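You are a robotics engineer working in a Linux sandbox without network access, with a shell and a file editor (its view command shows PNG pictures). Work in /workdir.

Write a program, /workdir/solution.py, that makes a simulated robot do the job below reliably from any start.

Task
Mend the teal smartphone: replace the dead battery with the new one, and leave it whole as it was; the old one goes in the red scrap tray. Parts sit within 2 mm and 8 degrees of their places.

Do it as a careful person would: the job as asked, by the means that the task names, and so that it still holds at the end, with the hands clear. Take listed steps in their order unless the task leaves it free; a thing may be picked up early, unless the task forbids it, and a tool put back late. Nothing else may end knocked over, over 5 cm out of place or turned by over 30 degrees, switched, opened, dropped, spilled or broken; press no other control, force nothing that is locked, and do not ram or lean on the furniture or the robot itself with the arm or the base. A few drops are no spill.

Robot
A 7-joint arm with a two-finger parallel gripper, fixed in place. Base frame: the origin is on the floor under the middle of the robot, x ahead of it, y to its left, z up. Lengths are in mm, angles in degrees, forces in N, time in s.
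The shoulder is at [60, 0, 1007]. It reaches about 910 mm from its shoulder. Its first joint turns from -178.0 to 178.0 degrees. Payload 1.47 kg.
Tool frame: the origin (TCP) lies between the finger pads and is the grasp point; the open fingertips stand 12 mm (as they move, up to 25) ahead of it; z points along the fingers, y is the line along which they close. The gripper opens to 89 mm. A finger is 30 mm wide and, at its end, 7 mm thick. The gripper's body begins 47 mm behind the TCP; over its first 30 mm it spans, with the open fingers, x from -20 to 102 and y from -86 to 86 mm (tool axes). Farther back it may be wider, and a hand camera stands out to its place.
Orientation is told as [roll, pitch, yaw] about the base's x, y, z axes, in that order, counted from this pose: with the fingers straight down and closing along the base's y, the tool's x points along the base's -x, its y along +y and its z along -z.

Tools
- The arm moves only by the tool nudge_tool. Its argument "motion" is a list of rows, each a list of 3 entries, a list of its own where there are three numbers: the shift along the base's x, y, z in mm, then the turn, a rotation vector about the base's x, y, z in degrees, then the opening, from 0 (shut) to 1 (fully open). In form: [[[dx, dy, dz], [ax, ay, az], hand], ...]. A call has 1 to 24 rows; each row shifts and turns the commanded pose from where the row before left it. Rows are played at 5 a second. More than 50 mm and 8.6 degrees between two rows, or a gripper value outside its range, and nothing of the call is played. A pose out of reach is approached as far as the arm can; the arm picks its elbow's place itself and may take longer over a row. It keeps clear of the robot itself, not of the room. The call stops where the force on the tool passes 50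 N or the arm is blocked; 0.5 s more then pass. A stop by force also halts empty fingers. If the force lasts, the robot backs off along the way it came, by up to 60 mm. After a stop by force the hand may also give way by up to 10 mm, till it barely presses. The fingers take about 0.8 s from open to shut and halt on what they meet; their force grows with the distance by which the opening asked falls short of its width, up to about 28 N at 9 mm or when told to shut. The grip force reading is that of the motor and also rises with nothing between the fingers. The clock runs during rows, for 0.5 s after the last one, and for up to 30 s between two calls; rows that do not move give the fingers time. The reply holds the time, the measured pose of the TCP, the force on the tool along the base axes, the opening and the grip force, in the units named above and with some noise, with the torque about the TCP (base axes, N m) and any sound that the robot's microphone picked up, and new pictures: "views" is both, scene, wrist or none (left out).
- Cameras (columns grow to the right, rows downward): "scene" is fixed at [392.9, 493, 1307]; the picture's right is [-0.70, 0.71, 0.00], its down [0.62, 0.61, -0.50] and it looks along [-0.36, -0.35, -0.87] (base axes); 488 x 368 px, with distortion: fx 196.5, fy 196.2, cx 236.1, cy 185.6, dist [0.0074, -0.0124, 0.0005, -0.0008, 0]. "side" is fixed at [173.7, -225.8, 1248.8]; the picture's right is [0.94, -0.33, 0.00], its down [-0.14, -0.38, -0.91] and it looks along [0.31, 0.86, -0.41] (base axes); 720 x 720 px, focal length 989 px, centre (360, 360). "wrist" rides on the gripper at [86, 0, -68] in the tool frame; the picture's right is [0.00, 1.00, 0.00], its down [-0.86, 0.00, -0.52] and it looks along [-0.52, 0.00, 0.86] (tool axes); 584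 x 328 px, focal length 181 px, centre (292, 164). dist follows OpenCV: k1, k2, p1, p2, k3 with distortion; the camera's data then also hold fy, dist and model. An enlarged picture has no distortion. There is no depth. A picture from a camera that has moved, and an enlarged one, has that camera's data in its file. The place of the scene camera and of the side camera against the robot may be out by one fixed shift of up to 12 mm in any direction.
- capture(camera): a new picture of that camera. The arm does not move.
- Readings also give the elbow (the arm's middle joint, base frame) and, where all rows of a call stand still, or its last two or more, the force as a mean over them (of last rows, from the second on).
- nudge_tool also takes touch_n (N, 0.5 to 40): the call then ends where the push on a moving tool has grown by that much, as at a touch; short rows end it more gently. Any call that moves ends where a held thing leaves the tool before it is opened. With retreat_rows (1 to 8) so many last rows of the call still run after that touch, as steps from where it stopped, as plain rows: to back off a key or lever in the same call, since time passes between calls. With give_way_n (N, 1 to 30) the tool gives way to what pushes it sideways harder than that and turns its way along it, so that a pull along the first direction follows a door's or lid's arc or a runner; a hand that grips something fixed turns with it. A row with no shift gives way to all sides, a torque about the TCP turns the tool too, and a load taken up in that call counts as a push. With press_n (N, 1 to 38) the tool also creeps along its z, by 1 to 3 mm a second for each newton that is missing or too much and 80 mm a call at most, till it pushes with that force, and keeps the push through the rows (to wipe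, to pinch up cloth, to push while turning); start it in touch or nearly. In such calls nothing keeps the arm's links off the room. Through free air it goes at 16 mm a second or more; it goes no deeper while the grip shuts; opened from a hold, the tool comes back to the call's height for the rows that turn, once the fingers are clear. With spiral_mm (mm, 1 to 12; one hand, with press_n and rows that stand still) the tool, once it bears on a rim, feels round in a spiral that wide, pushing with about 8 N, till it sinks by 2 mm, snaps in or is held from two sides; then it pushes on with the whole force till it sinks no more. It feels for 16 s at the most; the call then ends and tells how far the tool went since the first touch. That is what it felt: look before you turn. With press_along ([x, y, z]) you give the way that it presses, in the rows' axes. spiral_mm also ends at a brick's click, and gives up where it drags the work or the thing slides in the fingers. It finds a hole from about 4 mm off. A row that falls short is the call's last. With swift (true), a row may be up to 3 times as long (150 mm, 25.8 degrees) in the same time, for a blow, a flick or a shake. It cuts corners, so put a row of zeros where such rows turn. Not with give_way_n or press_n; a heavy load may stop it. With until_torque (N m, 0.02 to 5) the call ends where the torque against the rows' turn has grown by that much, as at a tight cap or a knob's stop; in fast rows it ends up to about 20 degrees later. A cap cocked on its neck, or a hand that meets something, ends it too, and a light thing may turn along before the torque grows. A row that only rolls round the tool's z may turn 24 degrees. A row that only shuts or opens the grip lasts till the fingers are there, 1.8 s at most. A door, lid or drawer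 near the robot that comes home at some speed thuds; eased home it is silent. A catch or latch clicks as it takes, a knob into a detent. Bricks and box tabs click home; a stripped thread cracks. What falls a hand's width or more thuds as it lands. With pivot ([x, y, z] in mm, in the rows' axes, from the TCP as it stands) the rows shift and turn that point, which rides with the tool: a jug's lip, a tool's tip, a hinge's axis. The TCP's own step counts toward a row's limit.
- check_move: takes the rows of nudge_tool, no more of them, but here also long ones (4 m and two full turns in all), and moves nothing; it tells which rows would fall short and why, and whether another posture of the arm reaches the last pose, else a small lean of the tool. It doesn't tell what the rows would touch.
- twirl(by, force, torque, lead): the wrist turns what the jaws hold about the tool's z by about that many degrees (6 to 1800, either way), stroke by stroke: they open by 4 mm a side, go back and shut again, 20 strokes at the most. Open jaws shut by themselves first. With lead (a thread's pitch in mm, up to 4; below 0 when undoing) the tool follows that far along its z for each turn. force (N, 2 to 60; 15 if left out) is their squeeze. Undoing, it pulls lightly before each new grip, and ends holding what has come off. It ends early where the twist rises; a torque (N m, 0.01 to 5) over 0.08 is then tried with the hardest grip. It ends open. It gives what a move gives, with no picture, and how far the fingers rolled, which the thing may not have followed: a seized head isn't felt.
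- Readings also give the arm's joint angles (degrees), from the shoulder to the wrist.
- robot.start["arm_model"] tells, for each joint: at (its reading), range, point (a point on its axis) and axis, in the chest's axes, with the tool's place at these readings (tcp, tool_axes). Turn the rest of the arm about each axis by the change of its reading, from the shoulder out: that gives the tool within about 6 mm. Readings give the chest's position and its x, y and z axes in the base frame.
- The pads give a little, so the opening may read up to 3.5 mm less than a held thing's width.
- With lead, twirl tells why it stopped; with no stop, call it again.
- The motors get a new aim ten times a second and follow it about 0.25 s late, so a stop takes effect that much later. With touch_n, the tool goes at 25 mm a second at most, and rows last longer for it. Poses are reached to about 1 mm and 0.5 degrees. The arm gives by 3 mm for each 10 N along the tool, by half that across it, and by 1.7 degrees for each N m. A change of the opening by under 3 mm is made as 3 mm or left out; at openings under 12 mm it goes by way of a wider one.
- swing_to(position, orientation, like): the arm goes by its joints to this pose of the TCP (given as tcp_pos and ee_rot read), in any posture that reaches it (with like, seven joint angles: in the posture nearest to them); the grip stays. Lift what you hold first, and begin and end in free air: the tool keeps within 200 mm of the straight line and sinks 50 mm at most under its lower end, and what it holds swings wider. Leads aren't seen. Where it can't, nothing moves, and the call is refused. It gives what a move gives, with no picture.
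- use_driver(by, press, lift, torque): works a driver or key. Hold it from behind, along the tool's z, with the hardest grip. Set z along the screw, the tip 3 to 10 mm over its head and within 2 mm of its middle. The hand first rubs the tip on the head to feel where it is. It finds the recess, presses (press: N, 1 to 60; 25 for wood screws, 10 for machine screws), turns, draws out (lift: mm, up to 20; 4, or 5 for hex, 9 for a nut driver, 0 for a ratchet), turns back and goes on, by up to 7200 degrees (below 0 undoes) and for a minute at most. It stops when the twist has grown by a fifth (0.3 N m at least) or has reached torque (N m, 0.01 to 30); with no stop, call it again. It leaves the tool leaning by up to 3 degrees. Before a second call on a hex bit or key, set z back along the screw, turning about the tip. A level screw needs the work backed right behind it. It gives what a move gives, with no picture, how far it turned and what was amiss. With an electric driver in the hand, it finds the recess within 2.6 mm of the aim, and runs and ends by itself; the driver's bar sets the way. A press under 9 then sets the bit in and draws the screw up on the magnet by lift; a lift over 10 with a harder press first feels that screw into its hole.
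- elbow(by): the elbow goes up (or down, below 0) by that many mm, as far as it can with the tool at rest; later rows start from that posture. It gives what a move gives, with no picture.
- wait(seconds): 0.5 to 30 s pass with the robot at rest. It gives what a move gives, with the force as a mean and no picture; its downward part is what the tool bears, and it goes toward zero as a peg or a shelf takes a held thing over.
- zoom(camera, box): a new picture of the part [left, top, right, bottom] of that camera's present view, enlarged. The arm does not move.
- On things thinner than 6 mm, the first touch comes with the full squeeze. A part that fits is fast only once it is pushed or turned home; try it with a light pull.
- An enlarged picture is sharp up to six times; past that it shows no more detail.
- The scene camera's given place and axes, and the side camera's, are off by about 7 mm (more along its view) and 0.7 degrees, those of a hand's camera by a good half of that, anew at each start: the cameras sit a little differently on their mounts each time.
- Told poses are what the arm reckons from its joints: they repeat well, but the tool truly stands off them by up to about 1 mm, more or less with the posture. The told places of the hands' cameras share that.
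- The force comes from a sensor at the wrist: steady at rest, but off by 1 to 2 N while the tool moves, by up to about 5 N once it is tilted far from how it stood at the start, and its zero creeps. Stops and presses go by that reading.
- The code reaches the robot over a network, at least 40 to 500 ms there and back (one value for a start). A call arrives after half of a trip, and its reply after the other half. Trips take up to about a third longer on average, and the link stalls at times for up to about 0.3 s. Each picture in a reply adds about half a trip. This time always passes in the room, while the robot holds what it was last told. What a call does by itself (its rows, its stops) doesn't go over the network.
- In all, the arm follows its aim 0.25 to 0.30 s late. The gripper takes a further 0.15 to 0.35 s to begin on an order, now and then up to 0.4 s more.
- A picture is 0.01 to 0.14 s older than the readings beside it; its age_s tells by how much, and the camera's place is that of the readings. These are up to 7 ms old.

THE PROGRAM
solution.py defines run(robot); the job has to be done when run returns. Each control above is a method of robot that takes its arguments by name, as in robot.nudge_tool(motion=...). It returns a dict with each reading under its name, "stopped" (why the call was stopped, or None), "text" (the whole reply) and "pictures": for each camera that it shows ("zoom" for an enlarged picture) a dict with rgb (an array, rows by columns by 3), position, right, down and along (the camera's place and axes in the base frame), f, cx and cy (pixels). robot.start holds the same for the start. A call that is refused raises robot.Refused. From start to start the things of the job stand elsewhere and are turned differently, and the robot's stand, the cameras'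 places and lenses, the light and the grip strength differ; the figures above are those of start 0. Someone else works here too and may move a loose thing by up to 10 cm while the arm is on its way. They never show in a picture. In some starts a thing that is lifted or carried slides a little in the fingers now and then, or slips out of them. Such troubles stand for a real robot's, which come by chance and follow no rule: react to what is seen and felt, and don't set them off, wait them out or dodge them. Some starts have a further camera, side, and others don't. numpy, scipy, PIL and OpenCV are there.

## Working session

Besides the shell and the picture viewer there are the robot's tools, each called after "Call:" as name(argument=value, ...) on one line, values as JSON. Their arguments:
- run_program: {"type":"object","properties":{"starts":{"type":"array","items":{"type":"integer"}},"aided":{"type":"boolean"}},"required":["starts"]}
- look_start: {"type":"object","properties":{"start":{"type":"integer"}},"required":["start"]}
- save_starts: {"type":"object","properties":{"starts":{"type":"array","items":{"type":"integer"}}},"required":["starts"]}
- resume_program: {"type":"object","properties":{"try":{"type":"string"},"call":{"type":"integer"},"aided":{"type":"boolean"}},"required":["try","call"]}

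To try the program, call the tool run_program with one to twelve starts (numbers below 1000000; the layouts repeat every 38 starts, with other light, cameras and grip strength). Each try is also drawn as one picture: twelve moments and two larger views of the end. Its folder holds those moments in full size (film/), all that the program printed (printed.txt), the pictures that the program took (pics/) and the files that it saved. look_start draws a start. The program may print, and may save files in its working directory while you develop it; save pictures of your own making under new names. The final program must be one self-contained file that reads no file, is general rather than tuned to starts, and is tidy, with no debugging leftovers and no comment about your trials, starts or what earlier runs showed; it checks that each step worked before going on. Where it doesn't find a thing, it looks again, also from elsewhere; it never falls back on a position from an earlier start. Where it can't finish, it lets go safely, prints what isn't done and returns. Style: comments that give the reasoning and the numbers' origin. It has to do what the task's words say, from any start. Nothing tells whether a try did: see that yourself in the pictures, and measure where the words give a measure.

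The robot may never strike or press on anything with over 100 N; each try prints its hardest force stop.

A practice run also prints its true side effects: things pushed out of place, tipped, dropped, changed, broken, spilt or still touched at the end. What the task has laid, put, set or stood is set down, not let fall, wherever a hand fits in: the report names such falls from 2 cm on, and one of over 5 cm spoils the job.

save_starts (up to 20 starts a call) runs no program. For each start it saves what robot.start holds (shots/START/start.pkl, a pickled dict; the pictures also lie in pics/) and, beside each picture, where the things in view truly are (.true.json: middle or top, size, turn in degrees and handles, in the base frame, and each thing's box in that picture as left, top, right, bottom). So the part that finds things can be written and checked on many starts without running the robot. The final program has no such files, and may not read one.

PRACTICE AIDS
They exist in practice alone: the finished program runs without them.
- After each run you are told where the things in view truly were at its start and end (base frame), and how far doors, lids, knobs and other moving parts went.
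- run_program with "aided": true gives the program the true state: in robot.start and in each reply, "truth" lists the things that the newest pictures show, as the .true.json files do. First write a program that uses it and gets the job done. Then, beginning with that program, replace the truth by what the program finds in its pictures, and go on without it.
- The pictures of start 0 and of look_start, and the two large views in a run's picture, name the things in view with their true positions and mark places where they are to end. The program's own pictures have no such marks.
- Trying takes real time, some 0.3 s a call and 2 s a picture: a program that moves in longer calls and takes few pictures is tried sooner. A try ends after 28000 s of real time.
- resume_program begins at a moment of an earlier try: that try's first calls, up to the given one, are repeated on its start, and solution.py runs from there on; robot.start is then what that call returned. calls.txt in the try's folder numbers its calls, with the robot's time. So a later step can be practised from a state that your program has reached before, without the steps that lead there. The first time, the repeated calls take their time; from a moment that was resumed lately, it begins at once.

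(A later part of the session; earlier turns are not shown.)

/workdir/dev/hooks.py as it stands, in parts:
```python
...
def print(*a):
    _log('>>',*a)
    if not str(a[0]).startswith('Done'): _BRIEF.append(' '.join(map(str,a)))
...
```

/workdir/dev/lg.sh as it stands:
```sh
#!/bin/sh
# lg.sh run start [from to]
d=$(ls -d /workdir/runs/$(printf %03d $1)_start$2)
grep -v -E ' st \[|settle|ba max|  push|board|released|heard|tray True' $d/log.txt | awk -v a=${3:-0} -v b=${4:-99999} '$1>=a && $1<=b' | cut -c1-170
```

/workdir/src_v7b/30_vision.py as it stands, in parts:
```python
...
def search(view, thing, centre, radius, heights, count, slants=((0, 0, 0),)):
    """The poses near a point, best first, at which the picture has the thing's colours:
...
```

```bash
cd /workdir && sh dev/lg.sh 72 727 | sed -n '/DROP cover/,$p' | grep -v "none at" | cut -c1-150| head -50; python3 - <<'EOF'
import glob,re,collections
c=collections.Counter(); n=0
for f in sorted(glob.glob('/workdir/runs/0[3-7]*/log.txt')):
    L=open(f).read().split('\n'); n+=1
    last=None; forced=False
    for l in L:
        m=re.search(r'picked ([a-z ]+) \[',l)
        if m: last=m[1]; forced=False
        if 'DROP' in l: forced=True
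        if 'slipped' in l and not forced: c[last]+=1; 
        if 'slipped' in l and not forced and last=='cover': print(f,l[:80])
print(n,c)
EOF
grep -h "slipped" runs/05[6-9]*/printed.txt runs/06[01]*/printed.txt | sort | uniq -c | sort -rn | head -20 | cut -c1-150
```

```text
   850 #443 DROP cover in [ -0. -55.  13.  -0.  -0.   0.]
   857 #446 >> Setback (refit the cover): it slipped out of the fingers
   888 #460 sight cover [ -6.1 -92.  -12.8  21.7  26.9 -64.2] q0.91 m0.84  n 443 T[-7, -90, -17] y-65 t32
   897 #462 measure cover [ -6.  -91.9 -12.9  22.   26.7 -64. ] q0.94 n 2 T[-7, -90, -17] y-65 t32
   897 #463 HOLD cover turn 0 [55. 15.] cost 4.8 slope 37
   917 #472 straddle [ 0.61 -0.72 -1.71  0.06 -0.06 -0.01] F [ 0.2 -0.9  0.3]
   919 #473   shut 60 60.1 [ 0.25 -0.83  0.32]
   922 #474   shut 0 58.7 [ 0.2  -0.89  0.1 ]
   923 #475 picked cover [-0.11  0.17  2.21  0.02 -0.25 -0.  ] 58.7
   923 #475 spot for cover [128. -88. -31.   0.   0. -30.]
   958 #491 sight cover [127.9 -88.7 -30.7  -0.4  -0.7 -30.7] q0.92 m0.87  n 347 T[127, -89, -36] y-31 t0
   969 #493 measure cover [128.4 -88.5 -31.   -0.   -0.  -30.7] q1.00 n 2 T[127, -89, -36] y-31 t0
   990 #505   shut 60 60.1 [ 0.01 -0.85  0.23]
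   993 #506   shut 0 58.7 [ 0.05 -0.84  0.34]
   994 #507 picked cover [-0.33 -0.91  0.11 -0.14  0.18 -0.06] 58.7
  1003 #513 grip cover [ 0.39 -0.98  0.15 -0.08  0.06  0.05] [0.91] 58.7
  1027 #529 grip cover [ 0.51 -0.94  0.18 -0.07 -0.04  0.18] [0.95] 58.7
  1068 #556 grip cover [ 0.54 -0.93  0.29 -0.3  -0.18  0.25] [0.9] 58.7
  1099 #575 grip cover [ 0.47 -0.96  0.27 -0.38 -0.28  0.17] [0.94] 58.7
  1131 #596 grip cover [ 0.48 -0.96  0.29 -0.38 -0.32  0.15] [0.95] 58.7
  1160 #614 >> Setback (refit the cover): it does not go down into its seat
  1160 #614 spot for cover [128. -92. -31.   0.   0.  -0.]
  1167 #618 grip cover [ 0.4  -1.02  0.31 -0.94 -0.38  0.11] [0.94] 58.7
  1183 #627 measure cover [128.3 -91.5 -30.9  -0.2  -0.   -0.3] q0.96 n 2 T[128, -93, -36] y0 t0
  1198 #636 measure cover [127.6 -91.1 -30.9  -0.1  -0.   -0.3] q0.71 n 2 T[128, -93, -36] y0 t0
  1226 #654   shut 60 60.1 [ 0.45 -0.59  0.3 ]
  1228 #655   shut 0 58.7 [ 0.51 -0.63  0.33]
  1230 #656 picked cover [ 0.13  0.05  0.34 -0.02  0.08  0.03] 58.7
  1239 #662 grip cover [ 0.47 -0.47  0.46  0.14 -0.13  0.11] [0.94] 58.7
  1272 #684 grip cover [ 0.51 -0.45  0.48  0.11 -0.21  0.15] [0.93] 58.7
  1307 #707 grip cover [ 0.51 -0.44  0.5   0.   -0.17  0.15] [0.94] 58.7
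  1332 #724 grip cover [ 0.52 -0.42  0.51 -0.03 -0.18  0.17] [0.94] 58.7
  1362 #744 grip cover [ 0.49 -0.44  0.53 -0.04 -0.19  0.16] [0.92] 58.7
  1385 #757 >> Setback (refit the cover): it does not go down into its seat
  1385 #757 spot for cover [116.   8. -31.   0.   0. -15.]
  1392 #761 grip cover [ 0.32 -0.49  0.42 -0.03 -0.18 -0.01] [0.94] 58.7
  1416 #774 measure cover [116.    7.9 -31.   -0.1   0.  -14.8] q0.98 n 2 T[115, 8, -36] y-15 t0
  1430 #782 measure cover [116.    7.8 -30.9  -0.1   0.  -14.9] q1.00 n 2 T[115, 8, -36] y-15 t0
  1456 #799   shut 60 60.1 [ 0.4  -0.49 -0.37]
  1458 #800   shut 0 58.7 [ 0.37 -0.52 -0.31]
  1460 #801 picked cover [-0.13 -0.02 -0.23 -0.22  0.    0.06] 58.7
  1469 #807 grip cover [ 0.43 -0.34 -0.18 -0.07 -0.17  0.06] [0.95] 58.7
  1522 #840 measure cover [-0.3 -0.7  0.   0.   0.   0.1] q0.71 n 2 T[-1, 0, -2] y0 t3
  1534 #846 touch 2.0 F [0.02 0.21 0.83]
  1586 #877 touch 2.1 F [-0.05  0.    0.62]
  1586 #877 >> Setback (refit the cover): it stands proud of its seat
  1601 #887 measure cover [-0.5 -0.3  0.   0.   0.   0.1] q0.72 n 2 T[-1, 0, -3] y0 t2
  1612 #893   shut 60 60.1 [-0.01 -0.66 -0.63]
  1615 #894   shut 0 59.1 [ 0.15 -0.76 -0.25]
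  1617 #895 picked cover [-0.06  0.1  -1.19  0.04 -0.29  0.02] 59.1
/workdir/runs/072_start723/log.txt    732 #462 >> Setback (refit the cover): it slipped out of the fingers
200 Counter({'new battery': 23, 'connector bracket': 21, 'dead battery': 15, 'coil plate': 14, 'cover': 1})
      6 Setback (fit the new battery): it slipped out of the fingers
      4 Setback (refit the connector bracket): it slipped out of the fingers
      2 Setback (take out the connector bracket): it slipped out of the fingers
      2 Setback (take out the coil plate): it slipped out of the fingers
      2 Setback (put the dead battery in the scrap tray): it slipped out of the fingers
      1 it slipped out of the fingers | the fingers do not get down beside it | it slipped out of the fingers | the fingers do not get down beside it 
      1 it slipped out of the fingers | [drop new bat in 85] cpu 194
      1 [drop cover out 70] | [drop connect out 23] | it slipped out of the fingers cpu 522
      1 [drop cover out 131] | [drop connect out 30] | it slipped out of the fingers | it slipped out of the fingers | it slipped out of the fingers c
      1 [drop coil pl out 25] | [drop dead ba out 93] | it slipped out of the fingers | it slipped out of the fingers | the fingers do not get down be
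      1 [drop coil pl out 102] | it slipped out of the fingers | [drop connect in 32] cpu 112
```

```bash
cd /workdir && ls && wc -l src/*.py && cat dev/build.sh && cat src/50_job.py
```

```text
__pycache__
dev
pics
runs
shots
solution.py
src
src_v1
src_v2
src_v3
src_v4
src_v5
src_v5_thirdlook
src_v6
src_v6pre
src_v7a
src_v7b
src_v7pre
start0
   96 src/10_geom.py
  194 src/20_parts.py
  220 src/30_vision.py
  231 src/40_arm.py
   66 src/45_holds.py
  858 src/50_job.py
 1665 total
#!/bin/sh
cd /workdir
cat src/*.py > solution.py
[ "$1" = final ] || cat dev/hooks.py >> solution.py
python3 -m py_compile solution.py
# --------------------------------------------------------------------------
# The job.
# --------------------------------------------------------------------------

HOVER = 50              # TCP over the phone's top when empty: leaned fingers clear it by 20 mm
HIGH = 140              # from there the camera sees half the mat, and the hand has room to swing
CARRY = 5               # a carried part's underside over the phone's top: 44 mm over the mat
BACK = 30               # parts are put no farther back than this, to keep the hand off the leaflet
SEARCH_RADIUS = 330     # around the phone: out to the mat's corners
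MAP_RADIUS = 280        # of the map around the phone; the mat is 510 mm wide
MAP_CELL = 2            # finer than the fingers' play
STRAY = 120             # a part is moved or falls by 100 mm at most
TRIES = 12              # for each step; a fallen part may take many to lie right again

# Hand poses (see Job.beside) that show the whole mat, each past other sides of the things on it.
LOOKOUTS = [(70, 45, HIGH, 0), (170, -30, HIGH, 0), (30, -110, HIGH, 0), (130, 20, HIGH, -90)]

# Where to aim, off the seat's middle, while a part does not go in: by about its play there.
AIMS = [(0, 0, 0), (0, 0.8, 0), (0, -0.8, 0), (0.8, 0, 0), (-0.8, 0, 0)]


class Job:
    def __init__(self, robot):
        self.robot = robot
        self.arm = Arm(robot)
        self.phone = None       # the phone's frame
        self.tray = None
        self.views = []         # of the last survey
        self.views_before = []  # and of the one before the last pick
        self.green = None       # a map of where the mat was seen bare
        self.off_mat = None     # and of what lies beyond its border
        self.places = {}        # where each part's upper side was last known to be
        self.face_down = set()
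        self.hold = None        # how the held part was taken
        self.grip = None        # its pose in the hand
        self.failed = []        # hand poses at which taking it has not worked

    @property
    def top(self):
        return self.phone[2, 3]

    @property
    def mat(self):
        return self.top - PHONE_HEIGHT

    @property
    def hard_to_get(self):
        """Whether two holds have failed before the one that is being tried."""
        return len(self.failed) > 2

    def seat(self, part):
        return self.phone @ pose(part.seat)

    def gate(self, part):
        return self.seat(part) @ level(*part.gate)

    def beside(self, x, y, z, yaw=0):
        """A pose in the phone's frame, with x counted toward the robot."""
        side = np.sign(apply(inv(self.phone), self.arm.shoulder)[0])
        return self.phone @ level((side * x, y, z), yaw)

    # ---- Getting to know the bench ----

    def phone_likes(self, view, count):
        """What looks most like the phone, as far out as the arm can work."""
        return search(view, PHONE, self.arm.shoulder, 850, [BENCH + PHONE_HEIGHT], count)

    def spot_phone(self, wide):
        """Looks for the phone in the hand's present view. The leaflet's drawings have its colour,
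        but no mat around them and not its size, so each candidate's edges are checked."""
        for rough in self.phone_likes(wide, 3):
            view = self.arm.close_view(apply(rough, COVER.corners(30)))
            heights = rough[2, 3] + np.arange(-60, 61, 20)      # its size tells its height
            guesses = search(view, COVER, rough[:3, 3], 90, heights, 1)[:3]
            T, share = recognise(view, COVER, guesses, (8, 8, 20, 0.5, 0.5, 5))
            if share > 0.6:
                return flat(T)
        return None

    def find_phone(self):
        """Finds the phone, takes the hand there, and balances the camera's colours on the mat."""
        arm = self.arm
        arm.set_gap(FULL_GAP)
        self.phone = self.spot_phone(arm.wide_view())
        if self.phone is None:
            # Look again toward what the fixed camera takes for the phone, then to either side.
            scene = self.robot.capture(camera="scene")["pictures"]["scene"]
            hints = self.phone_likes(View(scene, camera_pose(scene)), 1)
            ahead = arm.bearing(hints[0] if hints else arm.hand)
            for bearing in ahead + np.array([0, -15, 15, -35]):
                arm.go(level(arm.out(bearing, 400, arm.hand[2, 3]), yaw_of(arm.hand)))
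                self.phone = self.spot_phone(arm.wide_view())
                if self.phone is not None:
                    break
            else:
                raise Setback("the phone is not to be seen")
        # Come in high, over the phone's lower end and the robot's side, away from the leaflet.
        arm.go(level((*self.beside(80, -40, 0)[:2, 3], arm.hand[2, 3]), yaw_of(arm.hand)))
        # Most of the ring from 100 to 130 mm around the phone is bare mat.
        points = grid(at_height(self.phone, self.mat), 130, 4)
        rgb, seen = self.look_out(0).sample(points)
        ring = seen & (np.linalg.norm(points - points.mean((0, 1)), axis=-1) > 100)
        greener = rgb[..., 1] / (rgb[..., [0, 2]].mean(-1) + 1)
        mat = ring & (greener > np.median(greener[ring]))
        arm.gains = arm.gains * MAT_RGB / np.median(rgb[mat], axis=0)

    def look_out(self, k):
        """The view from one of the lookouts. An arm that is twisted by nearly a quarter turn
        can only be got round where its first and third joints are in line."""
        arm = self.arm
        self.lift_hand()
        if abs(arm.joints[2]) > 70:
            point = arm.out(arm.bearing(self.phone), NEUTRAL, self.top + HIGH)
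            arm.go(level(point, yaw_of(self.phone)))
            arm.untwist()
        arm.go(self.beside(*LOOKOUTS[k]))
        arm.untwist()
        return arm.wide_view()

    def lift_hand(self):
        """Takes the empty hand up, sets it upright and opens its fingers out of the picture."""
        arm = self.arm
        arm.rise(self.top + HOVER)
        if slope_of(arm.hand) > 5:
            with suppress(Setback):         # a twisted arm may be in its own way
                arm.go(flat(arm.hand))
        if arm.gap < FULL_GAP - 3:
            arm.set_gap(FULL_GAP)

    def calibrate(self):
        """The camera sits several mm off its told place. Views of the cover with the hand
        turned and shifted give all of that error but its height; a touch gives the height."""
        arm, hands, seen = self.arm, [], []
        # From afar, its size tells the phone's distance only to a tenth, so it is spotted anew.
        closer = (self.spot_phone(self.look_out(k)) for k in range(len(LOOKOUTS)))
        self.phone = next((T for T in closer if T is not None), self.phone)
        for x, y, yaw in ((0, -45, 0), (0, 0, -45), (0, 0, 45), (25, 0, 0), (0, 0, 0)):
            arm.go(self.beside(x, y, HOVER + 15, yaw))
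            view = arm.close_view(apply(self.phone, COVER.corners(14)))
            heights = self.top + np.array([-10, 0, 10])
            guesses = search(view, COVER, self.phone[:3, 3], 25, heights, 1)
            T, share = recognise(view, COVER, guesses[:2], (8, 8, 15, 1, 1, 5))
            if share > 0.65:
                hands.append(arm.hand)
                seen.append(inv(view.pose) @ fit(view, COVER.edges, T, ANYHOW, 1)[0])
        if len(seen) < 4:
            raise Setback("the cover is not to be made out from close by")
        top = self.touch(self.phone, 25)
        scatter = np.array([0.2, 0.2, 0.3, 0.12, 0.25, 0.2])    # of one fit, in mm and degrees

        def misfit(x):
            """How far each view disagrees with a camera and a phone pose, and how far the
            camera is turned against the half degree that its mount allows."""
            camera, phone = arm.camera @ pose(x[:3], x[3:6]), level((*x[6:8], top), x[8])
            errors = [numbers(inv(phone) @ hand @ camera @ T) for hand, T in zip(hands, seen)]
            return np.r_[np.ravel(errors / scatter), x[3:6] / 0.5]

        x = least_squares(misfit, np.r_[np.zeros(6), self.phone[:2, 3], yaw_of(self.phone)]).x
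        if abs(misfit(x)).max() > 15:       # 3 mm or 3 degrees: a fit has taken the wrong edges
            raise Setback("the views of the cover disagree")
        arm.camera, self.phone = arm.camera @ pose(x[:3], x[3:6]), level((*x[6:8], top), x[8])
        self.places = {part: self.seat(part) for part in (COVER, COIL, BRACKET, DEAD_BATTERY)}

    def touch(self, T, doubt):
        """The height of the surface at a frame's origin, felt with the shut fingers. It may
        be off by the doubt; the last 3 mm above where it should be are gone more slowly."""
        arm, reach = self.arm, finger_reach(0)
        arm.go(at_height(T, max(T[2, 3] + reach + doubt, self.top + HOVER - 10)))
        arm.set_gap(0)
        arm.zero_force()
        if not (arm.feel(shifted(T, (reach + 3) * UP), 2.5)
                or arm.feel(shifted(T, (reach - doubt) * UP), 1.5)):
            raise Setback("there is nothing to be felt where the part should be")
        return arm.hand[2, 3] - reach

    # ---- Finding things ----

    def over(self, T, hands):
        """Hand poses at hovering height: these poses in a part's frame, in each quarter turn."""
        return [at_height(flat(T) @ spin(turn) @ hand, self.top + HOVER)
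                for hand in hands for turn in (0, -90, 90, 180)]

    def viewpoints(self, part, T):
        """Hand poses to see a part from, first those from which the least of it is hidden. The
        hand is shifted rather than leaned: leaned, it throws the elbow about on long ways."""
        camera, corners = self.arm.camera, apply(T, part.corners(5))
        ahead = (usual_hold(part).hand @ camera - camera)[1, 3]

        def hidden(hand):
            """Only the lowest quarter of a line of sight is as low as the fixture."""
            points = np.linspace(corners, (hand @ camera)[:3, 3], 48)[1:12].reshape(-1, 3)
            return np.maximum(self.ground(points, 0) - points[:, 2], 0).sum() // 10

        return sorted(self.over(T, [pose((x, ahead, 0)) for x in (0, -45, 45)]), key=hidden)

    def hover(self, part, hands, away_from=(0, 0, 0)):
        """Takes the hand to the first of these poses that is within reach, clear of the leaflet,
        and has the camera where it is wanted; if there is none, to one nearer the robot."""
        arm = self.arm
        self.lift_hand()
        if abs(arm.joints[2]) > 35:         # the elbow has wandered; it is put right up there
            self.look_out(0)
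        for nearer, hand in product(range(0, 200, 20), hands):
            hand = shifted(hand, apply(spin(arm.bearing(hand)), (-nearer, 0, 0)))
            # At this height, eyes 55 mm apart see a part from sides some 20 degrees apart.
            apart = math.dist((hand @ arm.camera)[:3, 3], away_from) > 55
            if apart and self.clash(hand, part.size[0], self.green) == 0:
                arm.go(hand)
                return
        raise Setback("the hand cannot get over it")

    def measure(self, part, look, guess):
        """A part's exact pose near a close guess, seen with the arm as it is to take it. The
        short reach keeps to the right edges, the long one copes with 2 mm and 8 degrees."""
        self.hover(part, self.over(guess, [usual_hold(part).hand]))
        view = self.arm.close_view(apply(guess, part.corners(14)))
        return best(fit(view, look.edges, guess, RESTING, reach) for reach in (1.5, 4))

    def merit(self, part, seen):
        """What speaks for a sighting. Edges that only the part's other side has count as half
        found. Slanted poses have more freedom to fit by chance; large turns are less likely."""
        known = len(seen.look.edges) / max(len(look.edges) for look in part.looks)
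        last = self.places.get(part, seen.pose)
        turned = abs(wrap(yaw_of(seen.pose) - yaw_of(last), seen.look.period))
        handicap = 0.05 * (seen.spread == ANYHOW) + turned / 3000       # enough to break a tie
        return known * seen.share + (1 - known) / 2 - handicap

    def sight(self, part, guess):
        """Makes out a part near a guess, however it lies, from two sides. None if not there."""
        merit, place = partial(self.merit, part), partial(self.may_be_at, part)

        def possible(found):
            return [seen for seen in found if self.may_lie_at(part, seen.pose)]

        def look(radius):
            view = self.arm.close_view(apply(guess, part.corners(radius)))
            return view, possible(sightings(view, part, guess[:3, 3], radius, self.mat, place))

        for _ in range(3):          # until it is near the middle of the picture
            self.hover(part, self.viewpoints(part, guess))
            first, found = look(45)
            aim, guess = guess, max(found, key=merit).pose if found else guess
            if gap_between(aim, guess) < 25:
                break
        self.hover(part, self.viewpoints(part, guess), away_from=first.eye)
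        second, more = look(25 if found else 45)        # glare may have hidden it from one side
        pairs = chain(zip(found, repeat(second)), zip(more, repeat(first)))
        return max(possible(borne_out(*pair) for pair in pairs), key=merit, default=None)

    def may_be_at(self, part, T):
        """Rules out places: on the leaflet, out of reach, or in the phone's body by more than
        a guess is off. The clamps' jaws and the bench's white edge look like the bracket."""
        middle = T[:3, 3]
        x, y, z = apply(inv(self.phone), middle)
        on_clamp = abs(x) < 12 and 55 < abs(y) < 85
        if part is BRACKET and (on_clamp or self.off_mat[self.cell(middle)]):
            return False
        buried = abs(x) < 27 and abs(y) < 60 and z < -16
        return not buried and y < LEAFLET + 20 and self.arm.distance(middle) < FARTHEST

    def may_lie_at(self, part, T):
        """Also rules out poses that are too steep, in the air, or sunk into something."""
        middle, corners = T[:3, 3], apply(T, part.corners())
        x, y, _ = apply(inv(self.phone), middle)
        floor, steepest = self.mat, STEEPEST
        if abs(x) < 27 and abs(y) < 60:
            # The open phone's deepest well, 8 mm, slants the narrowest part by 40 degrees.
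            inside = (abs(apply(inv(self.phone), corners)[:, :2]) < (27, 60)).all(1)
            floor, steepest = np.where(inside, self.top - 8, self.mat), 40
        in_wall = -TRAY_WALL < self.outside_tray(middle) < 1 and middle[2] < self.tray[2, 3] - 3
        sunk = in_wall or (corners[:, 2] < floor - 6).any()     # a view is good to about 4 mm
< truncated lines 304-598 >
...hold that reads narrow is on an edge only; it has to do if no better one is had.
                if arm.fits(width) and (arm.gap > width - 1 or self.hard_to_get):
                    return width
        arm.set_gap(max(arm.gap, hold.width) + 2 * FINGER_PLAY)
        raise Setback("the fingers do not close on it")

    def drag(self, part):
        """Draws a part 25 mm toward more room, or back within reach, with the shut fingertips
        on its top. Their pads grip it better than it grips what it lies on."""
        arm, T = self.arm, self.places[part]
        bare = self.green | self.off_mat | self.area(T, *np.add(part.size[:2], 8))
        spots = np.vstack([apply(T, k * part.corners()[::2]) for k in (0, 0.4, 0.8)])

        def bad(way):
            """Steps up, drops of over 10 mm, and how far the upright hand stays out of reach."""
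            swept = np.vstack([spots + k * way for k in (0.5, 1, 1.5)]) - part.size[2] * UP
            step = self.ground(swept, CLUTTER * ~bare[self.cell(swept)]) - swept[:, 2]
            beyond = arm.overreach(shifted(flat(T), way + 50 * UP))
            return np.maximum(step, -10 - step).clip(0).sum() + max(beyond + 20, 0)

        def cost(hand):
            """Only the tray and the fixture count: the fingers stay over loose things."""
            clashes = [self.clash(shifted(hand, k * way), 0, bare | True) for k in (0, 1)]
            return sum(clashes) + gap_between(hand, T) / 20 + slope_of(hand) / 10

        way = min((apply(spin(yaw), (25, 0, 0)) for yaw in range(0, 360, 15)), key=bad)
        # Leaned fingers touch with a corner, and reach 140 mm farther.
        tips = [pose(turn=(lean, 0, 0)) @ pose((0, y, finger_reach(0)))
                for lean, y in ((0, -12), (0, 0), (0, 12), (30, 15), (-30, -15))]
        places = product(spots, yaw_of(self.phone) + np.arange(0, 360, 45), tips)
        hand = min((level(spot, yaw) @ tip for spot, yaw, tip in places), key=cost)
        self.approach(hand)
        arm.set_gap(0)
        if not arm.feel(shifted(hand, 5 * UP), 5) and arm.feel(shifted(hand, -5 * UP), 1.5):
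            arm.move(shifted(arm.hand, way), 3, press_n=4, press_along=[0, 0, -1])

    def brush(self, part, T):
        """Passes the shut fingers crosswise over a place, away from the phone. At three quarters
        of a part's width they clear what lies flat, but topple the part if it stands on edge."""
        arm, reach = self.arm, max(part.size) / 2 + 12      # half of it, and of the shut fingers
        tips = self.ground(T[None, :3, 3], 0)[0] + 0.75 * min(part.size[:2])
        for turn in (0, -90):
            middle = at_height(T, tips + finger_reach(0)) @ spin(turn)
            line = [middle @ pose((x, 0, 0)) for x in np.linspace(-reach, reach, 21)]
            pieces = groupby(line, key=lambda hand: self.clash(hand, 0, self.green | True) == 0)
            if way := max((list(piece) for free, piece in pieces if free), key=len, default=None):
                start, end = sorted((way[0], way[-1]), key=partial(gap_between, self.phone))
                arm.rise(self.top + HOVER)
                self.approach(start)
                arm.set_gap(0)
                arm.feel(start, 5)          # if they come down on it, the pads draw it over
                arm.feel(at_height(end, arm.hand[2, 3]), 5)

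    def take(self, part):
        """Picks up a part that has just been located."""
        arm, T, hold = self.arm, self.places[part], self.choose_hold(part)
        self.views_before = self.views
        if hold.cost == math.inf:
            self.drag(part)
            raise Setback("it is out of reach")
        self.failed.append(T @ hold.hand)
        if hold.cost and len(self.failed) % 3 == 0:         # instead of every third pick
            self.drag(part)
            raise Setback("it is hemmed in")
        self.straddle(part, hold, T @ hold.hand)
        width = self.pinch(part, hold)
        T = T @ pose((0, (hold.width - width) / 2, 0))      # the jaws have centred it
        arm.held, arm.width, self.hold, self.grip = part, width, hold, inv(arm.hand) @ T
        # Squeezing frees the clips, so it comes out with no pull to speak of.
        if not arm.move(shifted(arm.hand, 9 * UP), 3, rest=0, touch_n=20):
            arm.set_gap(hold.width + 2 * FINGER_PLAY)
            raise Setback("it does not come away")
        self.failed = []
        arm.fallen.discard(part)
        if self.on_mat(part, T):        # where it lay, and its shadow of 4 mm, is free now
            w, l, _ = part.size
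            self.green |= self.area(T @ pose((0, part.tab / 2, 0)), w + 8, l + part.tab + 8)

    def carry(self, part, T):
        """Takes the held part over a place, no higher than it takes to pass over the phone."""
        arm, goal = self.arm, T @ inv(self.grip)
        way = [goal]
        if self.hold.cost and abs(wrap(yaw_of(goal) - yaw_of(arm.hand))) > 25:
            way = [flat(arm.hand), flat(goal), goal]        # a leaned hand would sweep wide
        body = np.vstack([apply(self.grip, part.corners()), hand_points(arm.width)])
        z = self.top + CARRY - min((body @ hand[2, :3]).min() for hand in [arm.hand] + way)
        try:
            arm.rise(z, 20)
            for hand in way:
                arm.go(at_height(hand, z), 25)
        finally:        # if it has fallen, this is where to look first
            self.places[part] = at_height(flat(arm.hand @ self.grip), self.mat + part.size[2])

    def release(self):
        """Opens the fingers and lifts them clear of the part, which is 8 mm high at most."""
        self.arm.set_gap(self.arm.width + 2 * FINGER_PLAY)
        self.arm.go(shifted(self.arm.hand, 12 * UP), 6)

    def set_down(self, part, T):
        """Lowers the held part until it touches, and lets go. If that is early, the place is
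        taken, unless the part has swung in the fingers and hangs lower than it is thought to."""
        arm = self.arm
        self.carry(part, T)
        sure = self.hold.cost == 0 and self.see_grip(part)
        goal = T @ inv(self.grip)
        slow = shifted(goal, (3.5 if sure else 10) * UP)        # the soonest that it can touch
        if not arm.feel(slow, 5):
            arm.feel(shifted(goal, -4 * UP), 1.5)
        if sure and arm.hand[2, 3] > slow[2, 3]:
            self.green &= np.linalg.norm(self.map_points() - T[:3, 3], axis=-1) > 25
            raise Setback("the place is not free")
        self.release()

    def needs_turning(self, part):
        """Scrap may lie either way up; any other part has to be face up."""
        return part in self.face_down and part is not DEAD_BATTERY

    def put_aside(self, part):
        """Lays the held part on a free place, turning it face up if it was taken for that."""
        arm, tipping = self.arm, self.hold.cost < 0
        at_release = tipped(part, self.hold) if tipping else np.eye(4)
        to_be_tipped = self.needs_turning(part) and not tipping
        then = tipping_holds(part)[0] if to_be_tipped else usual_hold(part)
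        here = arm.hand @ self.grip
        leaving = self.hold.cost == 0 and math.dist(here[:3, 3], self.seat(part)[:3, 3]) < 25
        spot = self.free_spot(part, self.gate(part) if leaving else here,
                              [Hold(at_release @ self.hold.hand, arm.width), then])
        if leaving:
            self.carry(part, self.gate(part))
        self.set_down(part, spot @ at_release)
        self.places[part] = spot
        if self.hold.cost:              # it has to be seen afresh which side is up
            arm.fallen.add(part)
        if not self.on_mat(part, self.locate(part)):
            raise Setback("it does not lie flat on the mat")

    def fetch(self, part):
        """Gets a part that has just been located into the usual hold, face up. One that
        lies too awkwardly for that is first laid out afresh."""
        for _ in range(4):          # free it, turn it over, take it, and one to spare
            self.take(part)
            if self.hold.cost == 0 and not self.needs_turning(part):
                return
            self.put_aside(part)
        raise Setback("it cannot be got into the usual hold")

    # ---- The steps. Each begins with empty fingers, from whatever a setback has left. ----

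    def park(self, part):
        """Lays a part on the mat, unless it lies there already with room for the usual hold."""
        self.survey()
        if not self.on_mat(part, self.locate(part)) or self.choose_hold(part).cost:
            self.take(part)
            self.put_aside(part)

    def in_tray(self, part):
        """Whether all of a part is inside the tray and under its rim, as both are seen now."""
        if not (self.survey() or self.see_tray(self.look_out(3))):
            raise Setback("the tray is not to be seen")
        corners = apply(self.locate(part), part.corners())
        return self.outside_tray(corners).max() < 0 and corners[:, 2].max() < self.tray[2, 3] - 5

    def tray_spot(self, part):
        """The held part in the tray's middle: square to it and across the phone, which keeps
        the camera off the leaflet, or else turned to where the hand has most room."""
        yaw = yaw_of(self.phone) - 90 + wrap(yaw_of(self.tray) - yaw_of(self.phone), 90)
        middle = level((*self.tray[:2, 3], self.mat + TRAY_FLOOR + part.size[2]), yaw)
        turns = sorted(range(-180, 180, 15), key=abs)
        spots = [middle @ spin(turn) @ pose((0, -part.tab / 2, 0)) for turn in turns]
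        hold = self.hold
        return min(spots, key=lambda T: self.clash(T @ hold.hand, hold.width, self.green))

    def scrap(self, part):
        """Lays a part in the tray, unless it is there already."""
        if self.in_tray(part):
            return
        self.fetch(part)
        for _ in range(4):          # the tray may be moved while the hand is on its way
            aim = self.tray[:2, 3]
            self.carry(part, self.tray_spot(part))
            if self.see_tray(self.arm.wide_view()) and math.dist(self.tray[:2, 3], aim) < 10:
                break
        else:
            raise Setback("the tray is not under the hand")
        spot = self.tray_spot(part)
        self.set_down(part, spot)
        self.places[part] = spot
        if not self.in_tray(part):
            raise Setback("it is not in the tray")

    def install(self, part):
        """Takes a part from wherever it is and fits it into the phone."""
        self.survey()
        self.locate(part)
        self.fetch(part)
        self.carry(part, self.gate(part))
        if not any(self.insert(part, aim) for aim in AIMS):
            raise Setback("it does not go down into its seat")
        self.places[part] = self.seat(part)
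        self.release()
        self.check_seat(part)

    def insert(self, part, aim):
        """Lowers the held part into its seat and pushes it home; False if it stays high."""
        arm = self.arm
        # Right over its seat the cover would hide the board.
        self.carry(part, self.seat(part) @ pose((0, -42 if part is COVER else 0, 0)))
        seat = self.see_board() @ pose(part.seat)
        if part is COVER:
            self.carry(part, seat)
        if not self.see_grip(part):
            raise Setback("it is not to be made out in the fingers")
        # The fingertips have 1.2 mm to the floor; a swing of 4 degrees takes 1 mm of that.
        off = self.hold.hand @ self.grip
        if abs(off[1, 3]) > part.room or off[2, 3] > 1 or np.linalg.norm(turn_of(off)) > 4:
            raise Setback("it sits askew in the fingers")
        goal = seat @ pose(aim) @ inv(self.grip)
        above = shifted(goal, (part.size[2] + 1.5) * UP)
        arm.feel(above, 3)
        arm.settle(above, (0.3, 0.3, 1))        # well within the fit's play
        arm.zero_force()
        arm.feel(shifted(goal, 1.5 * UP), 1)
        return self.press_home(part, goal[2, 3])

    def press_home(self, part, z):
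        """Pushes on a part that is home with the TCP at that height. Before its clips catch,
        it stands up to 1.6 mm high; if it is well above that, it is on a rim and is not forced."""
        highest = z + (2.6 if part.snap else 1.2)
        height = self.arm.push(part.snap or SLIDING_FORCE, z - 2, highest)
        return self.arm.snapped or height < highest

    def check_seat(self, part):
        """Sees that the part is in its place, to twice its play, and feels that it is all the
        way down, to half the height at which it would rest on its clips."""
        T = self.locate(part)
        seat = self.seat(part) if part is COVER else self.see_board() @ pose(part.seat)
        off = inv(seat) @ T
        if np.linalg.norm(off[:2, 3]) > 1.6 or abs(wrap(yaw_of(off), part.period)) > 3:
            raise Setback("it is not in its seat")
        limit = self.seat(part)[2, 3] + 0.8
        if self.touch(seat, 5) > limit:
            self.press_home(part, seat[2, 3] + finger_reach(0))
            if self.touch(seat, 5) > limit:
                raise Setback("it stands proud of its seat")

    def persist(self, what, step, *parts):
        """Does a step, trying again after a setback. False if no try works."""
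        for _ in range(TRIES):
            try:
                if self.arm.held:
                    self.put_aside(self.arm.held)
                step(*parts)
                print("Done:", what)
                return True
            except (Setback, self.robot.Refused) as setback:
                print(f"Setback ({what}): {setback}")
        return False

    def stand_clear(self):
        """Takes the hand up, away from everything."""
        if self.phone is not None:
            self.look_out(0)

    def let_go(self):
        """The last resort for a part that cannot be put aside: it is lowered where it is."""
        self.arm.feel(shifted(self.arm.hand, -80 * UP), 2)
        self.arm.set_gap(FULL_GAP)
        self.stand_clear()


def run(robot):
    job = Job(robot)
    # The leaflet's order.
    steps = [
        ("find the phone", job.find_phone),
        ("calibrate the hand camera", job.calibrate),
        ("take off the cover", job.park, COVER),
        ("take out the coil plate", job.park, COIL),
        ("take out the connector bracket", job.park, BRACKET),
        ("put the dead battery in the scrap tray", job.scrap, DEAD_BATTERY),
        ("fit the new battery", job.install, NEW_BATTERY),
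        ("refit the connector bracket", job.install, BRACKET),
        ("refit the coil plate", job.install, COIL),
        ("refit the cover", job.install, COVER),
        ("see that the dead battery is still in the tray", job.scrap, DEAD_BATTERY),
    ]
    for k, step in enumerate(steps):
        if not job.persist(*step):
            print("Not done:", "; ".join(what for what, *_ in steps[k:]))
            break
    if not job.persist("stand clear", job.stand_clear) and job.arm.held:
        with suppress(Setback, robot.Refused):
            job.let_go()
```

```bash
cd /workdir && cat src/45_holds.py src/40_arm.py
```

```text
# --------------------------------------------------------------------------
# Ways to hold a part. Only the usual hold fits into the phone; the others are
# for a part that has slipped or been moved to where the usual one has no room.
# --------------------------------------------------------------------------

FINGER_ROOM = 13    # beside a part: a finger's play and its thickness
SECOND_PICK = 4     # what it counts against a hold that the part has to be taken again
TIP_LEAN = 60       # a face-down part is taken with the hand leaned this far one way,
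TIP_TURN = 110      # and put down 20 degrees past upright, with the hand leaned the other way


@dataclass(eq=False)
class Hold:
    hand: np.ndarray    # in the part's frame
    width: float        # between the jaws
    turn: int = 0       # of the jaws' line against the part's x
    cost: float = 0     # 0 for the usual hold; the others need a second pick


def hold_on(part, turn, lean, along):
    """The hold with the hand so turned and leaned, at that place (-1 to 1) along the part.
    Upright fingers may stand out over its end; of leaned ones only a corner takes it."""
    width, length = part.size[:2]
    middle = 0
    if turn % 180:
        width, length, middle = length + part.tab, width, part.tab / 2
    offset = along * (0.375 * length + (0 if lean else 8))
    leaned = pose(turn=(lean, 0, 0))
    lowest = apply(leaned, (0, -FINGER_HALF_WIDTH * np.sign(lean), -finger_reach(width)))
    hand = level((0, middle, 0), turn) @ shifted(leaned, (0, offset, -part.depth) - lowest)
    usual = (turn, lean, along) == (0, part.lean, 0)
    return Hold(hand, width, turn, 0 if usual else SECOND_PICK + abs(lean) / 60 + abs(along) / 2)


def unlike(hand, other):
    """About how far (mm) the fingers of two hand poses are apart, either way round."""
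    between = inv(hand) @ other
    return np.linalg.norm(between[:3, 3]) + slope_of(between) / 3 + 40 * (1 - abs(between[0, 0]))


def usual_hold(part):
    return hold_on(part, 0, part.lean, 0)


def all_holds(part):
    ways = product(range(0, 360, 90), range(-45, 61, 15), (0, -0.5, 0.5, -1, 1))
    holds = [hold_on(part, *way) for way in ways]
    return [hold for hold in holds if hold.width + 2 * FINGER_PLAY <= FULL_GAP]


def tipping_holds(part):
    """Holds at either end, by which a part can be stood on its other end. They save a pick."""
    turns = (180, 0) if part.size[1] > part.size[0] else (90, 270)
    return [replace(hold_on(part, turn, TIP_LEAN, -1), cost=-SECOND_PICK) for turn in turns]


def tipped(part, hold):
    """The pose in which a face-down part is let go so that it falls over onto its back, in
    the frame that it then has. The hand's camera stays 10 mm above the floor."""
    on_end = pose((0, -max(part.size) / 3, 0), (-TIP_TURN, 0, 0))
    T = spin(hold.turn + 180) @ on_end @ spin(-hold.turn)
    lowest = min(apply(T, part.corners())[:, 2].min(),
                 apply(T @ hold.hand, hand_points(hold.width))[:, 2].min() - CLUTTER)
    return shifted(T, -(lowest + part.size[2]) * UP)


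# --------------------------------------------------------------------------
# The arm. The "hand" is the tool's frame turned so that it reads like a part:
# origin at the TCP, x along the jaws' travel, y toward the camera, z up.
# --------------------------------------------------------------------------

FULL_GAP = 88.9             # finger_gap with the jaws fully open
FINGER_HALF_WIDTH = 15
FINGER_PLAY = 4.5           # between each open finger and the part: over twice what a pose is off
SHOULDER = (60, 0, 0)       # from the chest, by the data sheet
FARTHEST = 910              # of the TCP from the shoulder, by the data sheet
WRIST = 247                 # by the arm's model, the wrist is this far behind the TCP
WRIST_OFFSET = 76           # and this far beside the tool's axis
REACH = 640                 # of the wrist from the shoulder; the arm is stretched at 649 mm
NEUTRAL = 455               # with the hand this far out and high up, the upper arm stands upright
SLIDING_FORCE = 6           # twice what a part without clips needs to slide into its seat
STILL = (np.zeros(3), np.zeros(3))


class Setback(Exception):
    """A step has not worked. It may be tried again."""


def finger_reach(gap):
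    """How far the fingertips stand ahead of the TCP. The fingers swing on 55 mm
    links, which gives the data sheet's 12 mm when open and 25 mm when shut."""
    return math.sqrt(55 ** 2 - (gap / 2 - 9) ** 2) - 29.7


@lru_cache
def hand_points(gap):
    """Points on the outside of the hand, from the data sheet and pictures of it: fingertips,
    the fingers' thin ends and thick parts, then links, body, camera and wrist."""
    side, tip = gap / 2, -finger_reach(gap)
    right = [*product(side + np.array([0, 3.5, 7]), range(-15, 16, 5), [tip]),
             *product(side + np.array([0, 7]), (-15, 15), tip + np.array([4, 8])),
             *product(side + np.array([0, 7, 14]), (-15, 0, 15),
                      tip + np.array([12, 16, 20, 25, 32, 40])),
             (side + 48, 0, 55), (50, -22, 45), (50, 32, 45), (18, -58, 80), (15, 102, 65),
             *product([50], (-50, 50), (200, 290))]
    return np.vstack([right, np.multiply(right, (-1, 1, 1))])


class Arm:
    """Moves, touches and pictures, with the robot's last readings."""

    def __init__(self, robot):
        self.robot = robot
        self.snapped = False
        self.note(robot.start)
        self.opening = min(1.0, self.gap / FULL_GAP)
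        self.held, self.width = None, 0     # the part in the fingers and its width between them
        self.fallen = set()                 # parts that may have come to lie any way
        self.tare = self.force
        self.shoulder = np.add(robot.start["chest position"], SHOULDER)
        self.lens = robot.start["pictures"]["wrist"]
        self.camera = inv(self.hand) @ camera_pose(self.lens)   # on the hand; calibrated later
        self.gains = np.ones(3)                                 # white balance

    def note(self, reply):
        tool = pose(reply["tcp_pos"])
        tool[:3, :3] = Rotation.from_euler("xyz", reply["ee_rot"], degrees=True).as_matrix()
        self.hand = tool @ spin(90)
        self.gap = reply["finger_gap"]
        self.force = np.array(reply.get("mean force", reply["wrist_force"]))
        self.joints = np.array(reply["joint angles"])
        self.snapped |= "snap" in str(reply.get("heard"))

    def play(self, steps, **options):
        """Plays (shift, turn) steps, 24 to a call. False if the arm was stopped on the way."""
        rows = [[list(map(float, d)), list(map(float, w)), self.opening] for d, w in steps]
        for first in range(0, len(rows), 24):
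            reply = self.robot.nudge_tool(motion=rows[first:first + 24], **options)
            self.note(reply)
            if self.held and (not self.fits(self.width) or "left the tool" in reply["text"]):
                self.fallen.add(self.held)
                self.set_gap(self.width + 2 * FINGER_PLAY)      # it may still hang by a corner
                raise Setback("it slipped out of the fingers")
            if "out of reach" in reply["text"]:
                raise Setback("the arm does not reach that far")
            if reply["stopped"]:
                return False
        return True

    def fits(self, width):
        """Whether the jaws stand at this width. The pads give by up to 3.5 mm."""
        return -4 < self.gap - width < 2.5

    def bearing(self, T):
        x, y = T[:2, 3] - self.shoulder[:2]
        return math.degrees(math.atan2(y, x))

    def out(self, bearing, distance, z):
        """The point at this bearing and level distance from the shoulder, and at this height."""
        return apply(level((*self.shoulder[:2], z), bearing), (distance, 0, 0))

    def distance(self, points):
        return np.linalg.norm(points[..., :2] - self.shoulder[:2], axis=-1)

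    def last_joint(self, hand):
        """About the angle of the last joint with the hand at a pose."""
        return wrap(self.bearing(hand) - yaw_of(hand) - 90)

    def overreach(self, hand, shifts=0):
        """How far the wrist is beyond its reach with the hand at a pose, or at shifts of it."""
        x, y, z = np.moveaxis(apply(inv(hand), self.shoulder - shifts), -1, 0)
        return np.hypot(np.hypot(x, y) - WRIST_OFFSET, z - WRIST) - REACH

    def reaches(self, hand):
        """The wrist cannot lean the hand outward by over 40 degrees, and past a slope of 62
        its housing would come down to the things on the bench. Near its own column the arm
        has to fold up and may change its posture."""
        outward = (inv(spin(self.bearing(hand))) @ hand)[0, 2]
        return (self.overreach(hand) < 0 and self.distance(apply(hand, WRIST * UP)) > 230
                and abs(self.last_joint(hand)) < 150
                and outward < math.sin(math.radians(40)) and slope_of(hand) < 62)

    def move(self, goal, step=40.0, rest=1, **options):
        """A straight move in rows of up to this step and 8 degrees (8.6 are allowed). It turns
        the way round that keeps the last joint in its range."""
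        start = self.hand
        yaw = wrap(yaw_of(goal) - yaw_of(start))
        roll = self.joints[6] + wrap(self.bearing(goal) - self.bearing(start)) - yaw
        yaw += roll - wrap(roll)
        lean = turn_of(inv(spin(yaw) @ start) @ goal)
        way = goal[:3, 3] - start[:3, 3]
        n = math.ceil(max(np.linalg.norm(way) / step, (abs(yaw) + np.linalg.norm(lean)) / 8, 1))
        path = [spin(yaw * k / n) @ start @ pose(turn=lean * k / n) for k in range(n + 1)]
        steps = [(way / n, turn_of(b @ inv(a))) for a, b in zip(path, path[1:])]
        return self.play(steps + [STILL] * rest, **options)

    def go(self, goal, step=40.0):
        """A move through free air, to the pose or as near to it as is within reach."""
        inward = apply(spin(self.bearing(goal @ pose(WRIST * UP))), (-1, 0, 0))
        if not self.move(shifted(goal, max(self.overreach(goal), 0) * inward), step):
            raise Setback("the arm was stopped on its way")

    def untwist(self):
        """Brings the elbow back over the line from shoulder to hand. It wanders as the hand
        turns, and from far out it may whip round when the hand nears the robot. Each swing
        takes back 30 degrees at most, which keeps the (upright) hand within about 10 mm."""
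        for _ in range(6):
            q = self.joints
            if abs(q[2]) < 10:
                return
            upright = (self.bearing(self.hand), q[1] * math.cos(math.radians(q[2])), 0, q[3], 0,
                       q[5], self.last_joint(self.hand))
            like = q + (upright - q) * min(1, 30 / abs(q[2]))
            tool = Rotation.from_matrix((self.hand @ spin(-90))[:3, :3])
            try:
                self.note(self.robot.swing_to(
                    position=self.hand[:3, 3].tolist(), like=like.tolist(),
                    orientation=tool.as_euler("xyz", degrees=True).tolist()))
            except self.robot.Refused:
                return

    def rise(self, z, step=40.0):
        if self.hand[2, 3] < z - 2:
            self.go(at_height(self.hand, z), step)

    def feel(self, goal, step):
        """Moves toward a goal in steps of this size; True if it meets something first. The
        force reading wavers by 1 to 2 N in motion, so a touch counts when it comes twice."""
        for _ in range(8):
            before = self.hand[:3, 3]
            if self.move(goal, step, rest=0, touch_n=2.5):
                return False
            if np.linalg.norm(self.hand[:3, 3] - before) < 1:
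                break
            step = 1
        return True

    def settle(self, goal, tolerance):
        """Homes in on a pose. The joints move in steps that are up to 1 mm at the hand,
        so correcting the whole error at once would overshoot."""
        for _ in range(6):
            error, turn = goal[:3, 3] - self.hand[:3, 3], turn_of(goal @ inv(self.hand))
            if (abs(error) <= tolerance).all() and np.linalg.norm(turn) < 0.3:
                return
            self.play([(0.65 * error, 0.65 * turn)])

    def push(self, force, lowest, highest):
        """Pushes down with up to this force, until a clip snaps or the TCP is at its lowest,
        but only lightly above the highest. Returns the height reached, with the load taken off.

        The arm gives 3 mm per 10 N along the tool and 1.5 mm across it. Following most of
        the side force lets a part slide down its chamfers and leaves it unstrained."""

        def step(load, dz):
            self.play([((*0.12 * load[:2], dz), np.zeros(3)), STILL, STILL])

        self.snapped = False
        for _ in range(40):
            load = self.force - self.tare
            limit = force if self.hand[2, 3] < highest else SLIDING_FORCE
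            if load[2] >= limit or self.snapped or self.hand[2, 3] <= lowest:
                break
            step(load, -np.clip((limit - load[2]) / 4, 1, 2) if load[2] > 3 else -1)
        height = self.hand[2, 3]
        for _ in range(20):
            load = self.force - self.tare
            if load[2] < 2.5:
                break
            step(load, np.clip(load[2] / 3.5, 1, 5))
        return height

    def zero_force(self):
        self.play([STILL] * 2)
        self.tare = self.force

    def set_gap(self, gap):
        self.held = None
        self.opening = float(np.clip(gap / FULL_GAP, 0, 1))
        self.play([STILL] * 2)

    def wide_view(self):
        picture = self.robot.capture(camera="wrist")["pictures"]["wrist"]
        return View(picture, self.hand @ self.camera, self.gains)

    def close_view(self, points):
        """The closest picture (six times at most) that holds these points."""
        size = np.array(self.lens["rgb"].shape[1::-1])
        p = apply(inv(self.hand @ self.camera), points)
        q = p[:, :2] / np.maximum(p[:, 2:], 1) * self.lens["f"]
        q = np.clip(q + (self.lens["cx"], self.lens["cy"]), 0, size)
        half = size * np.clip((np.ptp(q, axis=0) / size).max(), 1 / 6, 1) / 2
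        middle = np.clip((q.min(0) + q.max(0)) / 2, half, size - half)
        box = [int(round(b)) for b in (*(middle - half), *(middle + half))]
        picture = self.robot.zoom(camera="wrist", box=box)["pictures"]["zoom"]
        return View(picture, self.hand @ self.camera, self.gains)
```

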